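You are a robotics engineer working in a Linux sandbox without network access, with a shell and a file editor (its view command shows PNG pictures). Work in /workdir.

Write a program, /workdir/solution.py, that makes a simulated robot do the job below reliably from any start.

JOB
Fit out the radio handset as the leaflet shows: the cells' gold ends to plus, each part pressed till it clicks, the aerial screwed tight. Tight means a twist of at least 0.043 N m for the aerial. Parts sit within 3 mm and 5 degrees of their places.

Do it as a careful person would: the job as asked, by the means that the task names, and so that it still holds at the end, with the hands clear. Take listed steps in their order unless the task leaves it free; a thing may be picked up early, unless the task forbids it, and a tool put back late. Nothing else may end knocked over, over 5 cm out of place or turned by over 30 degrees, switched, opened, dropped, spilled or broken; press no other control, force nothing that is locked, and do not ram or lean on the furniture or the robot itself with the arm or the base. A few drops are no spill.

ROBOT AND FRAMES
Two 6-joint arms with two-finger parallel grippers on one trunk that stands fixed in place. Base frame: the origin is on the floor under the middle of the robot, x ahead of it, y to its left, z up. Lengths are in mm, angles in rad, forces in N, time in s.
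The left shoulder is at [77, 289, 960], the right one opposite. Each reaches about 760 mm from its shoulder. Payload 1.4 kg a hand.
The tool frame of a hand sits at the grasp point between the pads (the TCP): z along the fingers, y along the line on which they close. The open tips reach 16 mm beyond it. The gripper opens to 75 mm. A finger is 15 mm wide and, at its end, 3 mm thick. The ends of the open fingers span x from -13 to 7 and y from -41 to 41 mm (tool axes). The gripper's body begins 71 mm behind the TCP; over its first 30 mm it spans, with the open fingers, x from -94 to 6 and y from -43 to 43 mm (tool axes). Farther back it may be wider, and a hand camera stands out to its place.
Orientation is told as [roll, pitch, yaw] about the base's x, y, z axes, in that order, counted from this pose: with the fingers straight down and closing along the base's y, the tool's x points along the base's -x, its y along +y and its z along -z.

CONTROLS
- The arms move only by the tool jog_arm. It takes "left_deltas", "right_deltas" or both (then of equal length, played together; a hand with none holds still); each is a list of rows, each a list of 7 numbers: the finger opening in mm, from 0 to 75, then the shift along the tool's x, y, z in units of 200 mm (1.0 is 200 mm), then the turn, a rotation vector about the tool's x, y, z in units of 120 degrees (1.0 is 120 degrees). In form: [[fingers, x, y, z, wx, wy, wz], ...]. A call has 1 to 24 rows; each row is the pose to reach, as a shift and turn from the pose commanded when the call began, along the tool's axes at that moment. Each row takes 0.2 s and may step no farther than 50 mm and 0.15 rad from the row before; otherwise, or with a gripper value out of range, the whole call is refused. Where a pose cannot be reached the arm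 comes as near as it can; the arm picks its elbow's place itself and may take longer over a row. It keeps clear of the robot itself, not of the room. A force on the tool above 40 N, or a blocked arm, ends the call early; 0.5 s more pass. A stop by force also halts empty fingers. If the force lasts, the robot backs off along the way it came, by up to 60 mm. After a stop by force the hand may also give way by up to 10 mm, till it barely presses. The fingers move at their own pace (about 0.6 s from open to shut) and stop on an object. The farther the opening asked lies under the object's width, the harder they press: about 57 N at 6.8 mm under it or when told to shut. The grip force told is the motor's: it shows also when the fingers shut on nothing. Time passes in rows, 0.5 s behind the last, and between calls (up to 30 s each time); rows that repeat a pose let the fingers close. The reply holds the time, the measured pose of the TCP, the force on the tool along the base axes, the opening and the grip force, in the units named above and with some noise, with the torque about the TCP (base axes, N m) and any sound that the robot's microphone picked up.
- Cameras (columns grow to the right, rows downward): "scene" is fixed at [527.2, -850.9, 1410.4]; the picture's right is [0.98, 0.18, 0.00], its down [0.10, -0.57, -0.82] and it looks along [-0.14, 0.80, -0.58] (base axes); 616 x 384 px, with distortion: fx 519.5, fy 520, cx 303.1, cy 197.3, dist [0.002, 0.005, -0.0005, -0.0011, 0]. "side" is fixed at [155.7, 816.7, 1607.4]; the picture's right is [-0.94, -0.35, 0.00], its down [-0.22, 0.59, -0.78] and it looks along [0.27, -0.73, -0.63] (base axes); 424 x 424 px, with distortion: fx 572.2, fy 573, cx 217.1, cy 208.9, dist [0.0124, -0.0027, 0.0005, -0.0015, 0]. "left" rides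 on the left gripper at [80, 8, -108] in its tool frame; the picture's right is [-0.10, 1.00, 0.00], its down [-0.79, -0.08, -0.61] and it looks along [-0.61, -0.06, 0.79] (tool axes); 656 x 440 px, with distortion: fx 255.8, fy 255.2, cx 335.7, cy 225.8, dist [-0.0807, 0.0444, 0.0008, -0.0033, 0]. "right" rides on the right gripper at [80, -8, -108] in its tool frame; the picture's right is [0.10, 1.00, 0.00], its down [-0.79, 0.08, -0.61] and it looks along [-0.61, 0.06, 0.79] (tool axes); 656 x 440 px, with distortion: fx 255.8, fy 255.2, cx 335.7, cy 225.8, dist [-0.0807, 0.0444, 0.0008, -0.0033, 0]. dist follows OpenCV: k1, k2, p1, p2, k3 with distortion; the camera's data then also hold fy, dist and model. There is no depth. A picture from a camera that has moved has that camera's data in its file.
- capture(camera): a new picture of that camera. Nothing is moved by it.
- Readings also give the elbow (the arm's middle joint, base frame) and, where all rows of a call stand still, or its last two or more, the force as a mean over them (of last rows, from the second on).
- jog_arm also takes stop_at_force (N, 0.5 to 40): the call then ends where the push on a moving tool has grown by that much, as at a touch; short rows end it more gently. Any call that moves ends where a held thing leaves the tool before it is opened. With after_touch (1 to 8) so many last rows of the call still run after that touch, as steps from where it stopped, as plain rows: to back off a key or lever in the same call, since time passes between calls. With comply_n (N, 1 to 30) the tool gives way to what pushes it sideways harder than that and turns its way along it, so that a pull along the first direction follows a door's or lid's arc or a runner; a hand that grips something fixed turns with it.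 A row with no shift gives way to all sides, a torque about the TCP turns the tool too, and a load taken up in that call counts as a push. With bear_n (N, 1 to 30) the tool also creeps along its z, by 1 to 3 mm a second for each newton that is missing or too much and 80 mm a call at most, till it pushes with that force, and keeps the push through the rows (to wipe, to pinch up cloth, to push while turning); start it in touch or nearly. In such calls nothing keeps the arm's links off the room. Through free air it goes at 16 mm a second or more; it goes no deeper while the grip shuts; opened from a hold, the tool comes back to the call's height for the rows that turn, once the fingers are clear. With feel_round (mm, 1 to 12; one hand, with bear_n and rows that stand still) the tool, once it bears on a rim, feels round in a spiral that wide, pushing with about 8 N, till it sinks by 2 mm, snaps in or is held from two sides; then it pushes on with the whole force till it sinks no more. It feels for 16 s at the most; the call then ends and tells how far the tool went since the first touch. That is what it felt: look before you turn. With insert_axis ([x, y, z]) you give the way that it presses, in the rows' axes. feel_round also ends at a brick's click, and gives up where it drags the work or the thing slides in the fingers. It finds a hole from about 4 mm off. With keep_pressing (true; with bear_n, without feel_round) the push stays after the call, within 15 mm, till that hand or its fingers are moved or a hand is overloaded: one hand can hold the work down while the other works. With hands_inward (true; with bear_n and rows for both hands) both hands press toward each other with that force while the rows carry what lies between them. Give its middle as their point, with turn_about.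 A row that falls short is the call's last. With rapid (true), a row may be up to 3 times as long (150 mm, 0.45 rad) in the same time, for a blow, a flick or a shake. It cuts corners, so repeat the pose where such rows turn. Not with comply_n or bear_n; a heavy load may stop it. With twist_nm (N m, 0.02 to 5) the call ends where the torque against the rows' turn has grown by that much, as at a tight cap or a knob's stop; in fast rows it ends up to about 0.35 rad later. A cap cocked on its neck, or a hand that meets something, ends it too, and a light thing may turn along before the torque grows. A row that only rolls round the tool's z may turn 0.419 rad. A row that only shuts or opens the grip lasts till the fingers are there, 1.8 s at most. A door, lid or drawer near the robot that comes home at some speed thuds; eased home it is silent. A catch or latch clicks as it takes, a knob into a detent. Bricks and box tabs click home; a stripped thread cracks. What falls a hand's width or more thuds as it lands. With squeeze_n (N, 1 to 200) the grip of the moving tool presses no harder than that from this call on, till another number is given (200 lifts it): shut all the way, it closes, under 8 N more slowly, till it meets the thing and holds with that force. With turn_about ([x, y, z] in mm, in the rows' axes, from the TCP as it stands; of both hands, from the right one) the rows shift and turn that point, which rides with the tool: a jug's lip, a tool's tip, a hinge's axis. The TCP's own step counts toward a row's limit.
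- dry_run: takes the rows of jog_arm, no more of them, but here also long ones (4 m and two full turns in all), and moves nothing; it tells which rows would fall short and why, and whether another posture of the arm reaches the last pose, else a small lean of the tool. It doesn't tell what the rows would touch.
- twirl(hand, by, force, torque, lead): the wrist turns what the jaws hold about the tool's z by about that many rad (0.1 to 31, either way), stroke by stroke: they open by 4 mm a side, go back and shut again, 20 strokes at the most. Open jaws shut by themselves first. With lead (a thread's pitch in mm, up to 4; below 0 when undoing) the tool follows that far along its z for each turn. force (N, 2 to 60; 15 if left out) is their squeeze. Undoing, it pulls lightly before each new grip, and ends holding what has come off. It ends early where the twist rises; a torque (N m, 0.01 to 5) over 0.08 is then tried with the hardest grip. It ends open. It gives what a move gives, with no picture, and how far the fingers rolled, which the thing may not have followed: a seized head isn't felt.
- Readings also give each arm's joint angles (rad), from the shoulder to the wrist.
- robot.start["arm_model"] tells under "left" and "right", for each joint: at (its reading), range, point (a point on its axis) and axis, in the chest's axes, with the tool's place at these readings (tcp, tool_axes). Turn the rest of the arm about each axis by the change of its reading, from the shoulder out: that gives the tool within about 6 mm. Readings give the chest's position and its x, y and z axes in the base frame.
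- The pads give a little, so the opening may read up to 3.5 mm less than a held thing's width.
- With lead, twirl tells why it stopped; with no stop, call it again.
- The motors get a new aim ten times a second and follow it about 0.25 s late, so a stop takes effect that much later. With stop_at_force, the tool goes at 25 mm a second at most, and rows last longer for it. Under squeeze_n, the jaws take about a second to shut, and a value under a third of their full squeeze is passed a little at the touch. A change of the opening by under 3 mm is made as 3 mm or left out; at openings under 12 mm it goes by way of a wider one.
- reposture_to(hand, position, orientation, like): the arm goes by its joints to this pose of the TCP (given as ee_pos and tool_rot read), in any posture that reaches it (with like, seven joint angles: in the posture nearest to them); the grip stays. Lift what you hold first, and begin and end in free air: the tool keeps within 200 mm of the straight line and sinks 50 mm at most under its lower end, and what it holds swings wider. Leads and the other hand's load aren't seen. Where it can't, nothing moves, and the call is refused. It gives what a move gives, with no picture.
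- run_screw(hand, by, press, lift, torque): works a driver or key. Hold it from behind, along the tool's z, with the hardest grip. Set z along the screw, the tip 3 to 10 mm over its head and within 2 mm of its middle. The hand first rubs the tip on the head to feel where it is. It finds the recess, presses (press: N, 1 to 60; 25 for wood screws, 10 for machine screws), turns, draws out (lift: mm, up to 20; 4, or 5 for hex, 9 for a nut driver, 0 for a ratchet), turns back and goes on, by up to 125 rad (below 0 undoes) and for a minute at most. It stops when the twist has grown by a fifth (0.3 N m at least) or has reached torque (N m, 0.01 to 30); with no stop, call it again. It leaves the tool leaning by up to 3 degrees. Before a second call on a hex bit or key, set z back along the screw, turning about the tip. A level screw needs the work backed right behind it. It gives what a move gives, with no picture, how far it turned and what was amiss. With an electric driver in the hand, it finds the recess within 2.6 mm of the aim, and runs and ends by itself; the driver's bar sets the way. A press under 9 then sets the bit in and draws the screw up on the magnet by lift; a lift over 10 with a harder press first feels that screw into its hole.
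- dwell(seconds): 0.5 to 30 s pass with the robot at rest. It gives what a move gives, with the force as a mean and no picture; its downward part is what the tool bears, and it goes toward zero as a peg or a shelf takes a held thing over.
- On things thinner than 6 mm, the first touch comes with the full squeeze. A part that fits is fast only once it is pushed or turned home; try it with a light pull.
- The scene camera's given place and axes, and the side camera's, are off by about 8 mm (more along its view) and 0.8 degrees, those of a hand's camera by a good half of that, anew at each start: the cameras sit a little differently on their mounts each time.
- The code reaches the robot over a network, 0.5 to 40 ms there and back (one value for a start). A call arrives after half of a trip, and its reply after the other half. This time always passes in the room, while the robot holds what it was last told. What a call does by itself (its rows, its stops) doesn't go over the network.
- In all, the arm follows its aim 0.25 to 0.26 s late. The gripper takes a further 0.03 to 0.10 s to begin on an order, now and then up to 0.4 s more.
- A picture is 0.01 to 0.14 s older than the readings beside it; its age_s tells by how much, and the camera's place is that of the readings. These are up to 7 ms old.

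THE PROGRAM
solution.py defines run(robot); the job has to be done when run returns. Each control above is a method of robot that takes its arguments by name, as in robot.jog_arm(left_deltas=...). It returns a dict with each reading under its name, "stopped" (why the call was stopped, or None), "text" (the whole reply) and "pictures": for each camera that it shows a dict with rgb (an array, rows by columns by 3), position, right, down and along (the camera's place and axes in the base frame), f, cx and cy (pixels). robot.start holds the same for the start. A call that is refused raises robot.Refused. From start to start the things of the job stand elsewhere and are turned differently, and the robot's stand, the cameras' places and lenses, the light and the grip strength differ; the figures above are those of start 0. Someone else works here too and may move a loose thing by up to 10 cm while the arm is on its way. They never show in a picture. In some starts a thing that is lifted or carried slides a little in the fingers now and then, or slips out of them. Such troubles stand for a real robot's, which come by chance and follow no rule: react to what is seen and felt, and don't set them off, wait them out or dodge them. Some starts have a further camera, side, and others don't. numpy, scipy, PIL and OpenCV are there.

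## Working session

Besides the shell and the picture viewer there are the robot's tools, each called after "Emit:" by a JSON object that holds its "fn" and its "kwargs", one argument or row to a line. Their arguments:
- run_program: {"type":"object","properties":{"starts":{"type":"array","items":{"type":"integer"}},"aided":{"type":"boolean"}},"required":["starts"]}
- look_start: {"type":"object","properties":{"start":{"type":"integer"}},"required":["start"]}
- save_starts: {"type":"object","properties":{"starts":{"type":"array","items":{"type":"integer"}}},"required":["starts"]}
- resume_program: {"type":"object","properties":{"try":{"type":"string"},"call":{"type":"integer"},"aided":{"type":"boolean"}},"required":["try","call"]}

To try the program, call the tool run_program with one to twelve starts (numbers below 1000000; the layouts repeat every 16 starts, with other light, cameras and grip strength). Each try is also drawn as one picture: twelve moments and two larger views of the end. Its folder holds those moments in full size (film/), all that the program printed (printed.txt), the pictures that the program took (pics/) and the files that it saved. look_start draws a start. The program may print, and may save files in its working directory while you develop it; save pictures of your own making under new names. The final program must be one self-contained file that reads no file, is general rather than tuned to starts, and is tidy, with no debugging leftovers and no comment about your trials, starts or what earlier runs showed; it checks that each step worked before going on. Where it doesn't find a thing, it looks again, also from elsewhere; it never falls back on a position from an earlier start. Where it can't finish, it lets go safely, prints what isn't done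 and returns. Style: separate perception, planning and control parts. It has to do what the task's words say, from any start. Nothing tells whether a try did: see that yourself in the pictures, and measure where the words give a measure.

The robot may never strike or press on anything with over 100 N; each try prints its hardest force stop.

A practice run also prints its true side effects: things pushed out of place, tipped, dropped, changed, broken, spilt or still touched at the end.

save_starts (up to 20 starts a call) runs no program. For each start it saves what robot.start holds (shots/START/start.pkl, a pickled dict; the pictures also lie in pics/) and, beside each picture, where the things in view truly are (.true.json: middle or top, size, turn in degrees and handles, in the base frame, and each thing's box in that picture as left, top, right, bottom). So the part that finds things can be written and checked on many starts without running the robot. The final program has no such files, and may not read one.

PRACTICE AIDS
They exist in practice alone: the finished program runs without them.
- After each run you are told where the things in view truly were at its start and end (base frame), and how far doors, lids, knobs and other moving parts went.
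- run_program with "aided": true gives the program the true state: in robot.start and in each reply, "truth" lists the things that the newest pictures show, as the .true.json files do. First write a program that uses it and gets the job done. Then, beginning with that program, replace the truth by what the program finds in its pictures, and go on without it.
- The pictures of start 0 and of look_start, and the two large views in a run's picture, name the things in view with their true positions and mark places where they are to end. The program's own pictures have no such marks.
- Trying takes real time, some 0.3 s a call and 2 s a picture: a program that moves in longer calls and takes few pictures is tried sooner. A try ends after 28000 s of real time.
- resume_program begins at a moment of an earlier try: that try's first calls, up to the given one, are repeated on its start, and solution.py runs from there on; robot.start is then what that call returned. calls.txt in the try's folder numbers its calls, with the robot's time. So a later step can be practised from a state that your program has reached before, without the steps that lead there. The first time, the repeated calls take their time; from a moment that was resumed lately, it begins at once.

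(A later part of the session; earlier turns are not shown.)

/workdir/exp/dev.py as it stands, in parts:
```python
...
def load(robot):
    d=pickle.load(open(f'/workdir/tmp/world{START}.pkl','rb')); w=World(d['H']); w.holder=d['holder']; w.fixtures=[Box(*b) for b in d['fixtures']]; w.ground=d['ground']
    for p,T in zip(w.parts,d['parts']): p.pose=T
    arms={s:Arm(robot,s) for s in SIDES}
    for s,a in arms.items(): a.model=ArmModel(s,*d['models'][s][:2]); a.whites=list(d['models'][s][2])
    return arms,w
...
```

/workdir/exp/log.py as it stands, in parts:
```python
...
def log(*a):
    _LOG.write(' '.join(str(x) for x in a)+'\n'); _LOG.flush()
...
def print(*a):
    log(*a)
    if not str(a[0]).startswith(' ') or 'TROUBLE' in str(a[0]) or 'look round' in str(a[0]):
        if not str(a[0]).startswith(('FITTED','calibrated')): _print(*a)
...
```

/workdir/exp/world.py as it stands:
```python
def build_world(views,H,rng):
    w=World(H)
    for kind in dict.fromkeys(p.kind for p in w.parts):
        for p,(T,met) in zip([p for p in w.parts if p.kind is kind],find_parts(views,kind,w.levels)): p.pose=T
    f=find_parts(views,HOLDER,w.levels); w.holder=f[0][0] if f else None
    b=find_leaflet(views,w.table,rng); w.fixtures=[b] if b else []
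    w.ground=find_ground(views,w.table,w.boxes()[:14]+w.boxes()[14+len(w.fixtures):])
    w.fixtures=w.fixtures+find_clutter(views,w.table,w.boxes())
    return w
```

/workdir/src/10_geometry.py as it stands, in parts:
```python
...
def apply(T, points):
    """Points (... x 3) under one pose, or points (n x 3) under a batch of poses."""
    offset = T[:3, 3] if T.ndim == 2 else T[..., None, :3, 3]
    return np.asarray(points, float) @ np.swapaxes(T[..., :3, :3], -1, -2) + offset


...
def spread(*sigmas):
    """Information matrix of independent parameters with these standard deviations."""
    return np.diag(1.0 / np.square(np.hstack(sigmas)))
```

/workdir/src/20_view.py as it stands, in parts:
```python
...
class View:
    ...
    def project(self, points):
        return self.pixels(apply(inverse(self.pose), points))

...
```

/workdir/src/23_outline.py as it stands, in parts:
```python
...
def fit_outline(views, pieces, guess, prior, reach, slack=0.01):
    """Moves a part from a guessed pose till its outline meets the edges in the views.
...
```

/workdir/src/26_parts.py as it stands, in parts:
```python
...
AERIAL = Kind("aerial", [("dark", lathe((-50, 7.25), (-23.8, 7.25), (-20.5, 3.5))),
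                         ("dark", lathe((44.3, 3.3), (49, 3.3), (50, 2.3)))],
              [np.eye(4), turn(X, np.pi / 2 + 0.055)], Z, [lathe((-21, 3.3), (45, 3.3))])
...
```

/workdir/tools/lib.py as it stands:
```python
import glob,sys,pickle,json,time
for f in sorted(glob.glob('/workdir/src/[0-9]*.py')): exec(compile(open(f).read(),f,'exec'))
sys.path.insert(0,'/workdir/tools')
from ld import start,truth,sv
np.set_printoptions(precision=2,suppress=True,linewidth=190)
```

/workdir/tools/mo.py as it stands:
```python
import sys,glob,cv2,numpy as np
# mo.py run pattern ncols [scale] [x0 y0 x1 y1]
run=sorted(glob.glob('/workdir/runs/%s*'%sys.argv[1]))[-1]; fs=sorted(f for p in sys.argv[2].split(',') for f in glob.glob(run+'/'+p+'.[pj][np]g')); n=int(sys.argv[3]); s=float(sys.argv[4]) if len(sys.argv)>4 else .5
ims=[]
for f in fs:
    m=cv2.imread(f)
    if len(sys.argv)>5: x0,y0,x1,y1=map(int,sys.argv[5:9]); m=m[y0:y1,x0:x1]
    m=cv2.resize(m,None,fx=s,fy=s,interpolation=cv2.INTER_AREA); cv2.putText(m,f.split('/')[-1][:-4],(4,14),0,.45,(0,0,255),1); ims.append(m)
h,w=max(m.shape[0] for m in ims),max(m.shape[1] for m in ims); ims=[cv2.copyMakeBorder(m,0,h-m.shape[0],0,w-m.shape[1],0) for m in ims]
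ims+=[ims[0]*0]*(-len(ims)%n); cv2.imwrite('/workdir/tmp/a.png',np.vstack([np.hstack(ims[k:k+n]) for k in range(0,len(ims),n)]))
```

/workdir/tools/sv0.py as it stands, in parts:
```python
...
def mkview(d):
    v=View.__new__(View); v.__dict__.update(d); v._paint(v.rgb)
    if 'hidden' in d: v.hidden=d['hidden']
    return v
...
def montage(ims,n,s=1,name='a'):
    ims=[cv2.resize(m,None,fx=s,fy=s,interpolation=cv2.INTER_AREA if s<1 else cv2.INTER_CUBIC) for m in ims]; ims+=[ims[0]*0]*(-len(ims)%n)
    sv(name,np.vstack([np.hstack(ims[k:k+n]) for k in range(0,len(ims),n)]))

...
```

```bash
cd /workdir; cat > tools/lg.sh <<'EOF'
#!/bin/bash
# lg.sh RUN [from-pattern [lines]]
f=$(ls -d /workdir/runs/$1* | tail -1)/log.txt
python3 - "$f" "$2" "${3:-400}" <<'PY'
import sys,re
s=open(sys.argv[1]).read()
s=re.sub(r' +fits (\[.*\])\n +\[(d\d+)\]\n(.*)',r'\3 \1 \2',s); s=re.sub(r' +\[(d\d+)\]\n(.*)',r'\2 \1',s); s=re.sub(r'\[ +','[',s); s=re.sub(r'(?<=\S) +',' ',s)
L=s.split('\n'); i=next((k for k,l in enumerate(L) if re.search(sys.argv[2],l)),0)
print('\n'.join(l[:190] for l in L[i:i+int(sys.argv[3])]))
PY
EOF
chmod +x tools/lg.sh; tools/lg.sh 030
```

```text
calibrated 15 misfit 1.06 [522.0 -42.5 737.6] -15.632138111662464 [True, True]
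  found cell [([553.0, -260.0, 744.0], 0.78), ([535.0, -181.0, 744.0], 0.69)]
  found cover [([467.0, 126.0, 749.0], 0.95)]
  found crystal [([382.0, -51.0, 741.0], 0.98)]
  found red knob [([339.0, 30.0, 747.0], 1.0)]
  found blue knob [([372.0, 154.0, 748.0], 0.98)]
  found aerial [([491.0, -200.0, 796.0], 0.85)]
  take first cell right cost 1.8 lean 7 skew 0.0 opening 34 [535.4 -181.0 744.4]
    part None d001
  TROUBLE the first cell is not where it was clock 161.7
  look round 0
  found cell [([552.0, -259.0, 744.0], 0.68), ([534.0, -181.0, 744.0], 0.56)]
  found cover [([467.0, 126.0, 748.0], 0.99)]
  found crystal [([382.0, -51.0, 741.0], 0.98)]
  found red knob [([339.0, 30.0, 747.0], 1.0)]
  found blue knob [([373.0, 154.0, 747.0], 1.0)]
  found aerial [([491.0, -200.0, 796.0], 0.95)]
  take first cell right cost 3.8 lean 8 skew 0.0 opening 34 [534.0 -181.0 744.4]
    part None d002
  TROUBLE the first cell is not where it was clock 228.3
  look round 1
  found cell [([553.0, -260.0, 744.0], 0.8), ([536.0, -181.0, 745.0], 0.76)]
  found cover [([467.0, 126.0, 749.0], 0.94)]
  found crystal [([382.0, -52.0, 741.0], 0.99)]
  found red knob [([339.0, 30.0, 747.0], 1.0)]
  found blue knob [([373.0, 154.0, 747.0], 1.0)]
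  found aerial [([491.0, -200.0, 796.0], 0.9)]
  take first cell right cost 5.7 lean 7 skew 0.0 opening 34 [535.7 -180.9 744.5]
    part [5.0 0.8 0.0 -0.0 -0.0 -0.3] d003
    part None d004
    part None d005
    width 12.9 of 14.0 [-0.4 -1.2 -0.4 -0.1 0.1 -0.1]
    held None [0.0 0.0 0.0] [0.0 0.0 0.0] w 12.9 [0.0, -0.15, -0.15, -0.15] d006
  deliver first cell seat lean 21 [517.6 -47.4 796.0]
    held None [0.0 0.0 0.0] [0.0 0.0 0.0] w 12.9 [0.0, -0.15, -0.15, -0.15] d007
    handset moved [-1.0 -1.0 0.5 -0.3 -0.0 -0.0]
    held None [0.0 0.0 0.0] [0.0 0.0 0.0] w 12.9 [0.0, -0.15, -0.15, -0.15] d008
    handset moved [0.2 -0.1 -0.6 0.0 -0.1 0.0]
    in -1 [3.5 0.2 5.8 0.1 0.1 -0.1] [-0.2 -1.0 1.4] w 12.9 
    3.5 [4.5 -0.3 1.8 0.5 -1.5 -0.5] [8.2 3.7 0.3] w 12.9 
    -2.0 [3.4 0.4 1.1 0.6 -1.5 -0.4] [1.8 -1.7 1.0] w 12.9 
  poke first cell right 0.0 lean 22
    handset moved [-1.4 0.8 0.1 -0.0 -0.0 -0.1]
    8 [2.8 2.5 4.9] [0.5 0.2 6.1] 
    14 [2.2 2.1 1.4] [0.5 -0.5 11.6] 
    20 [1.1 1.5 -3.3] [0.5 -0.8 17.3] snap
FITTED first cell clock 467.5
  take second cell right cost 1.6 lean -0 skew 0.0 opening 34 [553.0 -260.3 744.3]
    part [-0.9 -0.9 0.5 -0.1 -0.0 -0.3] d009
    part [-0.2 -0.0 0.2 -0.1 -0.0 0.0] d010
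    width 12.9 of 14.0 [0.5 1.2 1.6 -0.4 0.3 0.3]
    held False [-0.5 0.0 -0.1] [0.0 0.5 0.0] w 12.7 [1.0, 0.84, 0.84, 0.84] d011
  deliver second cell seat lean 14 [507.6 -75.8 794.2]
    held None [0.0 0.0 0.0] [0.0 0.0 0.0] w 12.9 [0.0, -0.15, -0.15, -0.15] d012
    handset moved [0.8 -0.9 0.5 0.1 0.0 0.0]
    held None [0.0 0.0 0.0] [0.0 0.0 0.0] w 12.9 [0.0, -0.15, -0.15, -0.15] d013
    handset moved [-0.8 0.1 -0.6 -0.0 0.1 -0.0]
    in -1 [2.9 -0.5 3.2 0.0 0.3 -0.1] [0.6 0.8 1.4] w 12.9 
    3.5 [-0.2 -0.8 -0.9 -0.0 -0.2 -0.2] [7.2 3.3 -0.2] w 12.9 
    -2.0 [-0.1 -0.9 -1.4 0.2 -0.5 -0.3] [6.2 2.1 1.1] w 12.9 
  poke second cell right 0.0 lean 15
    handset moved [1.3 -1.5 -0.3 -0.0 -0.2 0.1]
    8 [2.6 0.7 4.6] [3.7 2.8 7.7] 
    14 [1.7 0.1 1.0] [1.1 -0.5 11.6] 
    20 [2.3 -0.5 -2.6] [0.3 0.7 18.8] snap
FITTED second cell clock 561.2
  take cover right cost 2.3 lean 30 skew 0.0 opening 74 [467.2 126.4 748.6]
    part [-1.7 -0.3 -0.4 0.0 -0.0 0.0] d014
    part [-0.2 0.2 -0.5 0.0 -0.0 0.1] d015
    width 53.4 of 53.8 [-1.3 0.3 -0.5 -0.1 -0.2 0.1]
    held False [-0.1 0.0 -0.0] [-0.0 0.0 -0.1] w 53.4 [0.71, 0.56, 0.56, 0.56] d016
  deliver cover seat lean 30 [512.6 -64.0 794.3]
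    held False [-0.0 0.0 -0.1] [0.1 -0.0 -0.1] w 53.4 [0.73, 0.58, 0.58, 0.58] d017
    handset moved [-1.0 1.1 0.5 0.2 0.2 0.1]
    held False [-0.0 0.0 -0.0] [-0.1 0.2 -0.0] w 53.4 [1.0, 0.85, 0.85, 0.85] d018
    handset moved [-0.4 -0.4 -0.1 -0.1 0.1 0.0]
    trimmed [0.7 0.4 19.0 0.5 0.6 0.2] [0.6 -0.2 1.6] w 53.4 
    lowered [-0.1 -1.0 14.2 0.1 0.8 0.1] [0.3 0.9 1.8] w 53.4 
    sunk [1.8 -0.4 0.7 0.3 0.6 -0.0] [0.9 0.5 4.8] w 53.4 
    try 0 0 height 0.7
    10 [0.4 -1.1 -0.7 0.2 1.0 -0.0] [-0.8 -0.6 9.0] w 53.4 
    16 [-1.8 -2.1 -2.9 -0.3 1.3 0.2] [-1.2 0.7 14.2] w 53.4 snap
FITTED cover clock 597.8
  take crystal left cost 4.9 lean 37 skew 0.0 opening 36 [382.0 -51.6 741.3]
    part [-0.9 -0.8 -0.3 -0.0 0.1 -0.4] d019
    part [0.2 0.9 0.1 -0.1 0.1 0.3] d020
    width 14.7 of 16.0 [1.3 -1.2 -1.6 0.2 0.1 0.4]
    held False [-0.4 -0.0 -0.1] [-0.1 0.7 0.1] w 14.7 [1.0, 0.85, 0.85, 0.85] d021
  deliver crystal seat lean -52 [495.9 18.7 798.6]
    held False [-0.0 -0.0 -0.1] [-0.1 -0.6 0.1] w 14.7 [1.0, 0.84, 0.84, 0.84] d022
    handset moved [1.1 1.3 1.0 0.0 -0.3 0.0]
    held False [0.1 0.0 0.1] [0.1 0.3 -0.2] w 14.7 [1.0, 0.84, 0.84, 0.84] d023
    handset moved [0.8 0.0 0.4 -0.1 0.0 0.1]
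    trimmed [5.4 -0.3 24.7 -0.3 -0.4 -0.4] [-5.3 0.3 1.3] w 14.7 
    lowered [0.6 -1.3 7.5 -0.6 1.6 -0.5] [-7.1 1.2 3.7] w 14.7 
    sunk [1.1 -3.8 7.4 -1.7 2.0 -0.6] [-9.3 2.2 4.3] w 14.7 
    try 0 0 height 7.4
    held False [-0.0 0.0 -0.0] [0.0 -0.0 -0.0] w 14.7 [1.0, 0.84, 0.84, 0.84] d024
    handset moved [-0.2 0.0 0.0 -0.0 -0.0 -0.0]
    trimmed [9.0 -1.4 29.9 -0.8 0.1 -0.0] [-5.6 0.7 1.4] w 14.7 
    lowered [4.0 -0.9 8.3 -0.7 2.0 0.1] [1.1 -0.3 1.2] w 14.7 
    sunk [8.3 -2.7 7.4 -1.4 0.7 -0.2] [-7.8 0.9 4.0] w 14.7 
    try 1.3 0 height 7.4
    held False [-0.3 -0.0 -0.3] [-0.1 -0.5 0.1] w 14.7 [1.0, 0.84, 0.84, 0.84] d025
    handset moved [-0.1 0.0 0.3 -0.0 -0.0 0.1]
    trimmed [3.3 0.9 17.9 -0.1 -0.2 -0.4] [-6.0 0.7 1.2] w 14.7 
    lowered [-0.7 0.9 2.6 -0.1 1.3 -0.4] [-7.6 0.3 1.8] w 14.7 
    sunk [0.7 1.7 0.5 -0.1 1.3 -0.4] [-7.5 0.6 3.6] w 14.7 
    try -1.3 0 height 0.5
    10 [-0.6 2.5 -2.7 0.6 1.6 -0.3] [-5.7 0.2 10.4] w 14.7 
    16 [-1.3 2.8 -5.0 1.1 1.6 -0.4] [-3.4 0.8 15.2] w 14.7 snap
FITTED crystal clock 721.4
  take red knob right cost 1.3 lean 0 skew 0.0 opening 38 [339.1 30.2 747.3]
    part [-1.1 1.5 -0.0 0.0 0.0 -0.2] d026
    part [-0.1 0.0 0.1 0.0 0.0 0.1] d027
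    width 16.1 of 17.5 [-1.2 -0.1 0.2 -0.3 -0.0 0.0]
    held False [-0.2 -0.1 0.0] [0.2 -0.3 0.0] w 16.1 [1.0, 0.85, 0.85, 0.85] d028
  deliver red knob seat lean 0 [462.4 -35.6 810.4]
    held False [0.1 0.1 0.0] [-0.2 0.0 -0.0] w 16.1 [1.0, 0.85, 0.85, 0.85] d029
    handset moved [-2.1 -0.7 -1.8 0.0 -0.0 0.0]
    held None [0.0 0.0 0.0] [0.0 0.0 0.0] w 16.1 [0.0, -0.15, -0.15, -0.15] d030
    handset moved [0.2 0.2 0.2 -0.0 0.1 -0.0]
    trimmed [0.5 0.6 12.2 -0.0 -0.4 -0.0] [0.4 0.6 0.5] w 16.1 
    lowered [-0.4 0.3 8.4 -0.2 0.0 -0.0] [-2.1 -0.2 1.0] w 16.1 
    sunk [0.6 0.0 1.2 -0.0 0.3 -0.2] [4.0 0.9 7.6] w 16.1 
    try 0 0 height 1.2
    10 [0.5 -1.0 0.2 -0.5 0.2 -0.2] [-1.4 -0.7 9.9] w 16.1 
    16 [0.3 -1.1 -0.8 -0.5 0.2 -0.1] [0.4 -0.3 14.1] w 16.1 
    22 [0.2 -1.9 -2.6 -0.9 0.3 -0.1] [-1.7 -1.7 19.9] w 16.1 snap
FITTED red knob clock 785.2
  take blue knob right cost 2.2 lean 30 skew 0.0 opening 38 [372.6 154.4 747.2]
    part [-1.7 -0.8 -0.2 -0.0 -0.0 0.4] d031
    part [-0.6 0.8 -0.5 0.0 0.0 0.3] d032
    width 16.3 of 17.5 [0.9 -1.0 -1.4 -0.1 -0.0 0.4]
    held False [-0.2 -0.0 0.2] [0.0 0.4 -0.0] w 16.1 [0.91, 0.81, 0.81, 0.81] d033
  deliver blue knob seat lean 30 [570.8 -69.2 809.2]
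    held False [-0.1 0.2 -0.2] [-0.1 -0.1 0.1] w 16.3 [0.7, 0.54, 0.54, 0.54] d034
    handset moved [1.1 -0.6 0.3 0.3 0.1 0.0]
    held False [0.1 -0.0 0.1] [0.1 -0.1 -0.1] w 16.3 [0.83, 0.67, 0.67, 0.67] d035
    handset moved [-0.7 0.1 -0.4 0.0 0.0 0.0]
    trimmed [0.9 1.3 14.2 -0.0 -0.1 0.1] [-0.6 -0.0 0.3] w 16.3 
    lowered [-1.0 0.1 5.7 -0.5 0.6 0.3] [-2.8 -1.7 -0.1] w 16.3 
    sunk [-0.8 0.7 1.0 -0.4 0.7 0.2] [-2.1 -0.5 4.1] w 16.3 
    try 0 0 height 1.0
    10 [-1.3 -1.1 -1.0 -0.7 1.1 0.3] [-4.3 -2.4 9.0] w 16.6 
    16 [-3.0 -2.9 -3.8 -1.2 1.6 0.6] [-4.8 -1.5 14.9] w 16.1 snap
FITTED blue knob clock 839.5
  take aerial right cost 2.6 lean 22 skew 0.0 opening 34 [491.2 -200.3 795.7]
    part [-1.8 -2.0 0.2 -0.1 0.0 1.9] d036
    part None d037
    width 13.6 of 14.5 [-0.9 1.1 -0.7 -0.1 -0.1 0.3]
    held False [-0.0 -0.0 -0.3] [-0.2 0.8 0.1] w 13.6 [0.72, 0.68, 0.68, 0.68] d038
  deliver aerial seat lean 23 [527.9 -6.8 802.7]
    held False [-0.0 0.0 0.0] [0.0 -0.1 -0.0] w 13.6 [0.72, 0.64, 0.64, 0.64] d039
    handset moved [-0.7 1.4 -0.0 0.1 -0.1 0.3]
    held True [-3.2 0.0 -0.2] [0.2 6.0 -0.1] w 13.6 [0.58, 0.68, 0.68, 0.68] d040
    handset moved [-1.1 -0.4 -0.2 0.0 0.1 0.1]
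    held False [-0.0 0.1 -0.2] [0.1 0.4 -0.1] w 13.6 [0.79, 0.59, 0.59, 0.59] d041
    handset moved [0.2 -0.1 0.1 -0.1 -0.0 -0.1]
    trimmed [1.6 1.3 12.4 0.5 0.0 -0.0] [0.9 0.6 0.8] w 13.6 
    lowered [1.8 1.5 10.7 0.2 0.4 0.1] [-8.6 -3.9 4.4] w 13.6 
    sunk [2.6 0.5 10.6 0.2 0.3 -0.0] [-3.1 -2.4 5.1] w 13.6 
    try 0 0 height 10.6
    held False [0.1 -0.0 -0.0] [0.0 0.2 -0.0] w 13.6 [0.76, 0.61, 0.61, 0.61] d042
    handset moved [-0.0 -0.0 -0.0 0.0 0.0 0.1]
    trimmed [1.1 3.5 11.4 0.3 -0.2 0.1] [-1.6 -0.1 1.3] w 13.6 
    lowered [0.7 3.9 10.6 0.3 -0.1 0.2] [-6.3 -3.3 5.5] w 13.6 
    sunk [1.7 3.3 10.7 0.4 -0.3 0.0] [-0.3 0.6 6.5] w 13.6 
    try 1.3 0 height 10.7
    held False [-0.1 0.0 -0.0] [0.0 -0.1 0.0] w 13.6 [0.8, 0.54, 0.54, 0.54] d043
    handset moved [-0.1 0.2 -0.2 -0.1 0.0 0.0]
    trimmed [0.2 -1.1 11.6 0.0 0.2 0.1] [-2.5 -0.9 0.6] w 13.6 
    lowered [-0.4 -1.2 10.2 -0.1 0.2 0.1] [-6.9 -3.3 5.9] w 13.6 
    sunk [0.8 -2.3 11.0 0.0 0.2 0.0] [-0.4 -0.7 6.3] w 13.6 
    try -1.3 0 height 11.0
    held False [0.1 0.0 0.0] [0.0 0.1 -0.0] w 13.6 [0.81, 0.6, 0.6, 0.6] d044
    handset moved [0.2 0.1 0.2 0.1 -0.1 -0.1]
    trimmed [-0.7 -0.5 11.2 -0.8 -0.1 -0.0] [-4.8 -2.2 0.2] w 13.6 
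    lowered [-1.2 -0.2 10.3 -1.0 0.2 -0.0] [-5.2 -3.4 6.4] w 13.6 
    sunk [-0.1 -1.3 10.2 -1.1 0.0 -0.2] [-2.6 -1.2 7.0] w 13.6 
    try 0 1.2 height 10.2
    held False [-0.1 0.0 -0.0] [0.0 -0.1 -0.0] w 13.6 [0.79, 0.54, 0.58, 0.58] d045
    handset moved [0.1 -0.1 -0.1 -0.0 -0.0 -0.0]
    trimmed [2.8 0.3 14.3 -0.5 0.3 -0.1] [-4.0 -2.0 0.1] w 13.6 
    lowered [1.3 -0.8 9.7 -0.9 0.9 -0.0] [-7.0 -4.4 6.1] w 13.6 
    sunk [2.5 -0.3 5.1 -0.6 0.7 -0.2] [-1.3 0.1 3.0] w 13.6 
    try 0 -1.2 height 5.1
  screw right angle 97 lean 30
    handset moved [1.5 1.5 0.2 -0.1 0.1 -0.8]
    handset moved [-0.8 -1.1 -0.4 0.0 -0.1 0.0]
    stroke 0 w 14.3 True turned -69 [0.1 0.1 -0.0] [2.6 1.8 1.8] stopped in row 18 (right hand): the torque grew by the amount asked; the commanded pose is now the measured one 
    handset not seen
    stroke 1 w 14.0 False turned -97 [0.1 -0.3 0.1] [-6.7 -5.2 3.9] None d046
    handset not seen
    stroke 2 w 14.0 False turned -97 [-0.1 0.0 0.1] [-5.2 -6.2 3.6] None d047
    handset not seen
    stroke 3 w 14.0 False turned -97 [0.0 -0.0 0.1] [-6.2 -4.5 3.4] None d048
    handset not seen
    stroke 4 w 14.0 False turned -97 [0.1 -0.1 0.1] [-6.9 -5.1 4.0] None d049
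    handset not seen
    stroke 5 w 14.0 False turned -97 [0.0 -0.0 0.0] [-5.6 -5.1 3.8] None d050
    handset not seen
    stroke 6 w 14.0 True turned -14 [0.0 -0.1 -0.1] [-3.0 -1.0 2.4] stopped in row 5 (right hand): the torque grew by the amount asked; the commanded pose is now the measured one d051
    handset not seen
    stroke 7 w 14.0 False turned -96 [-0.0 -0.0 0.1] [-4.7 -5.7 4.5] None d052
    handset not seen
    stroke 8 w 14.3 False turned -96 [-0.2 0.1 0.1] [-4.6 -4.2 4.2] None d053
    handset not seen
    stroke 9 w 14.0 True turned -9 [0.0 0.1 -0.1] [-4.9 -2.3 -2.2] stopped in row 4 (right hand): the torque grew by the amount asked; the commanded pose is now the measured one d054
    handset not seen
    stroke 10 w 14.0 True turned -21 [0.2 -0.1 -0.1] [-2.4 -1.6 2.5] stopped in row 6 (right hand): the torque grew by the amount asked; the commanded pose is now the measured one d055
FITTED aerial clock 1288.5
The handset is fitted out.
```

```bash
cd /workdir; python3 tools/mo.py 030 'd00[1367]*,d012*,d030*,d03[6-9]*,d04[016]*' 4 0.62 350 150 1000 800
```

```text
(no output)
```

View /workdir/tmp/a.png

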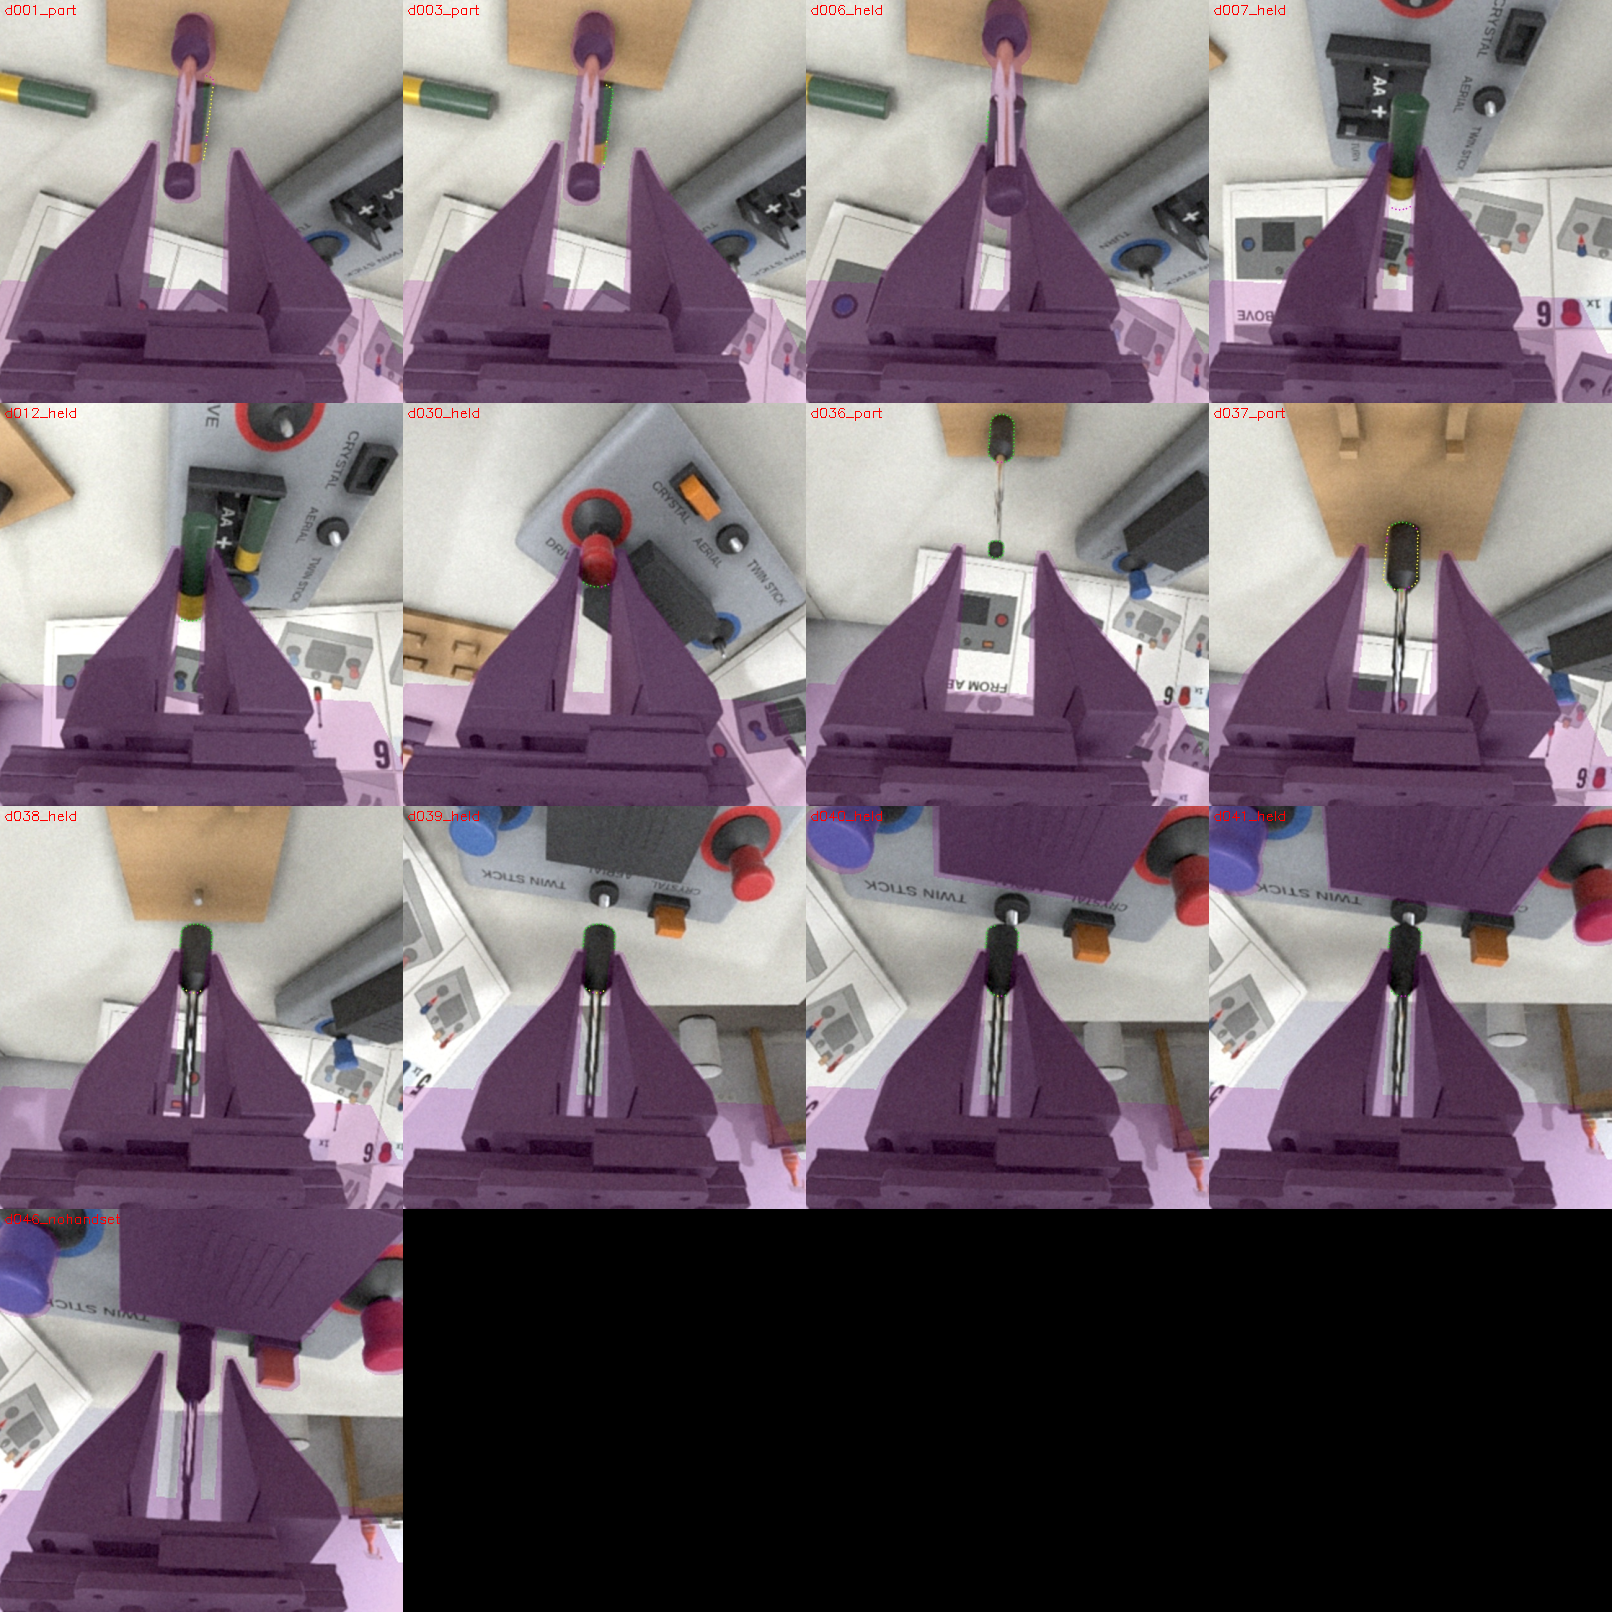

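```bash
cd /workdir; cat > tools/ae.py <<'EOF'
exec(open('/workdir/tools/sv0.py').read())
def ld(run,n):
    d,T=pickle.load(open(glob.glob('/workdir/runs/%s*/d%03d*.pkl'%(run,n))[0],'rb')); return mkview(d),(T[0] if T else None)
if __name__=='__main__':
  ims=[]
  for n in (36,37,38,39,40,41):
    v,T=ld('030',n); pcs=AERIAL.pieces[:1]
    T2,m,_=fit_outline([v],pcs,T,spread([3,3,.6,.003,.003,.03]),4.); print(n,m,(T2-T)[:3,3])
    c=v.project(apply(T2,pcs[0][1])); mid=(c.min(0)+c.max(0))/2; h=np.ptp(c,axis=0).max()/2+14; z=500/(2*h)
    M=np.array([[z,0,-(mid[0]-h)*z],[0,z,-(mid[1]-h)*z]]); im=cv2.warpAffine((np.clip(v.rgb/.9,0,1)**.55*255).astype(np.uint8),M,(500,500),flags=cv2.INTER_CUBIC)
    for p in c: cv2.circle(im,tuple((M@np.r_[p,1]).round().astype(int).tolist()),1,(255,0,0),-1)
    ims.append(im)
  montage(ims,3)
EOF
python3 tools/ae.py
```

```text
36 0.9393939393939394 [-0.07 -0.03  0.04]
37 0.8297872340425532 [-1.11  0.99  0.36]
38 0.72 [-0.51 -0.1   0.45]
39 0.72 [-0.05 -0.5   0.45]
40 0.5384615384615384 [-0.14 -0.78  0.26]
41 0.6153846153846154 [-0.09 -0.76  0.21]
```

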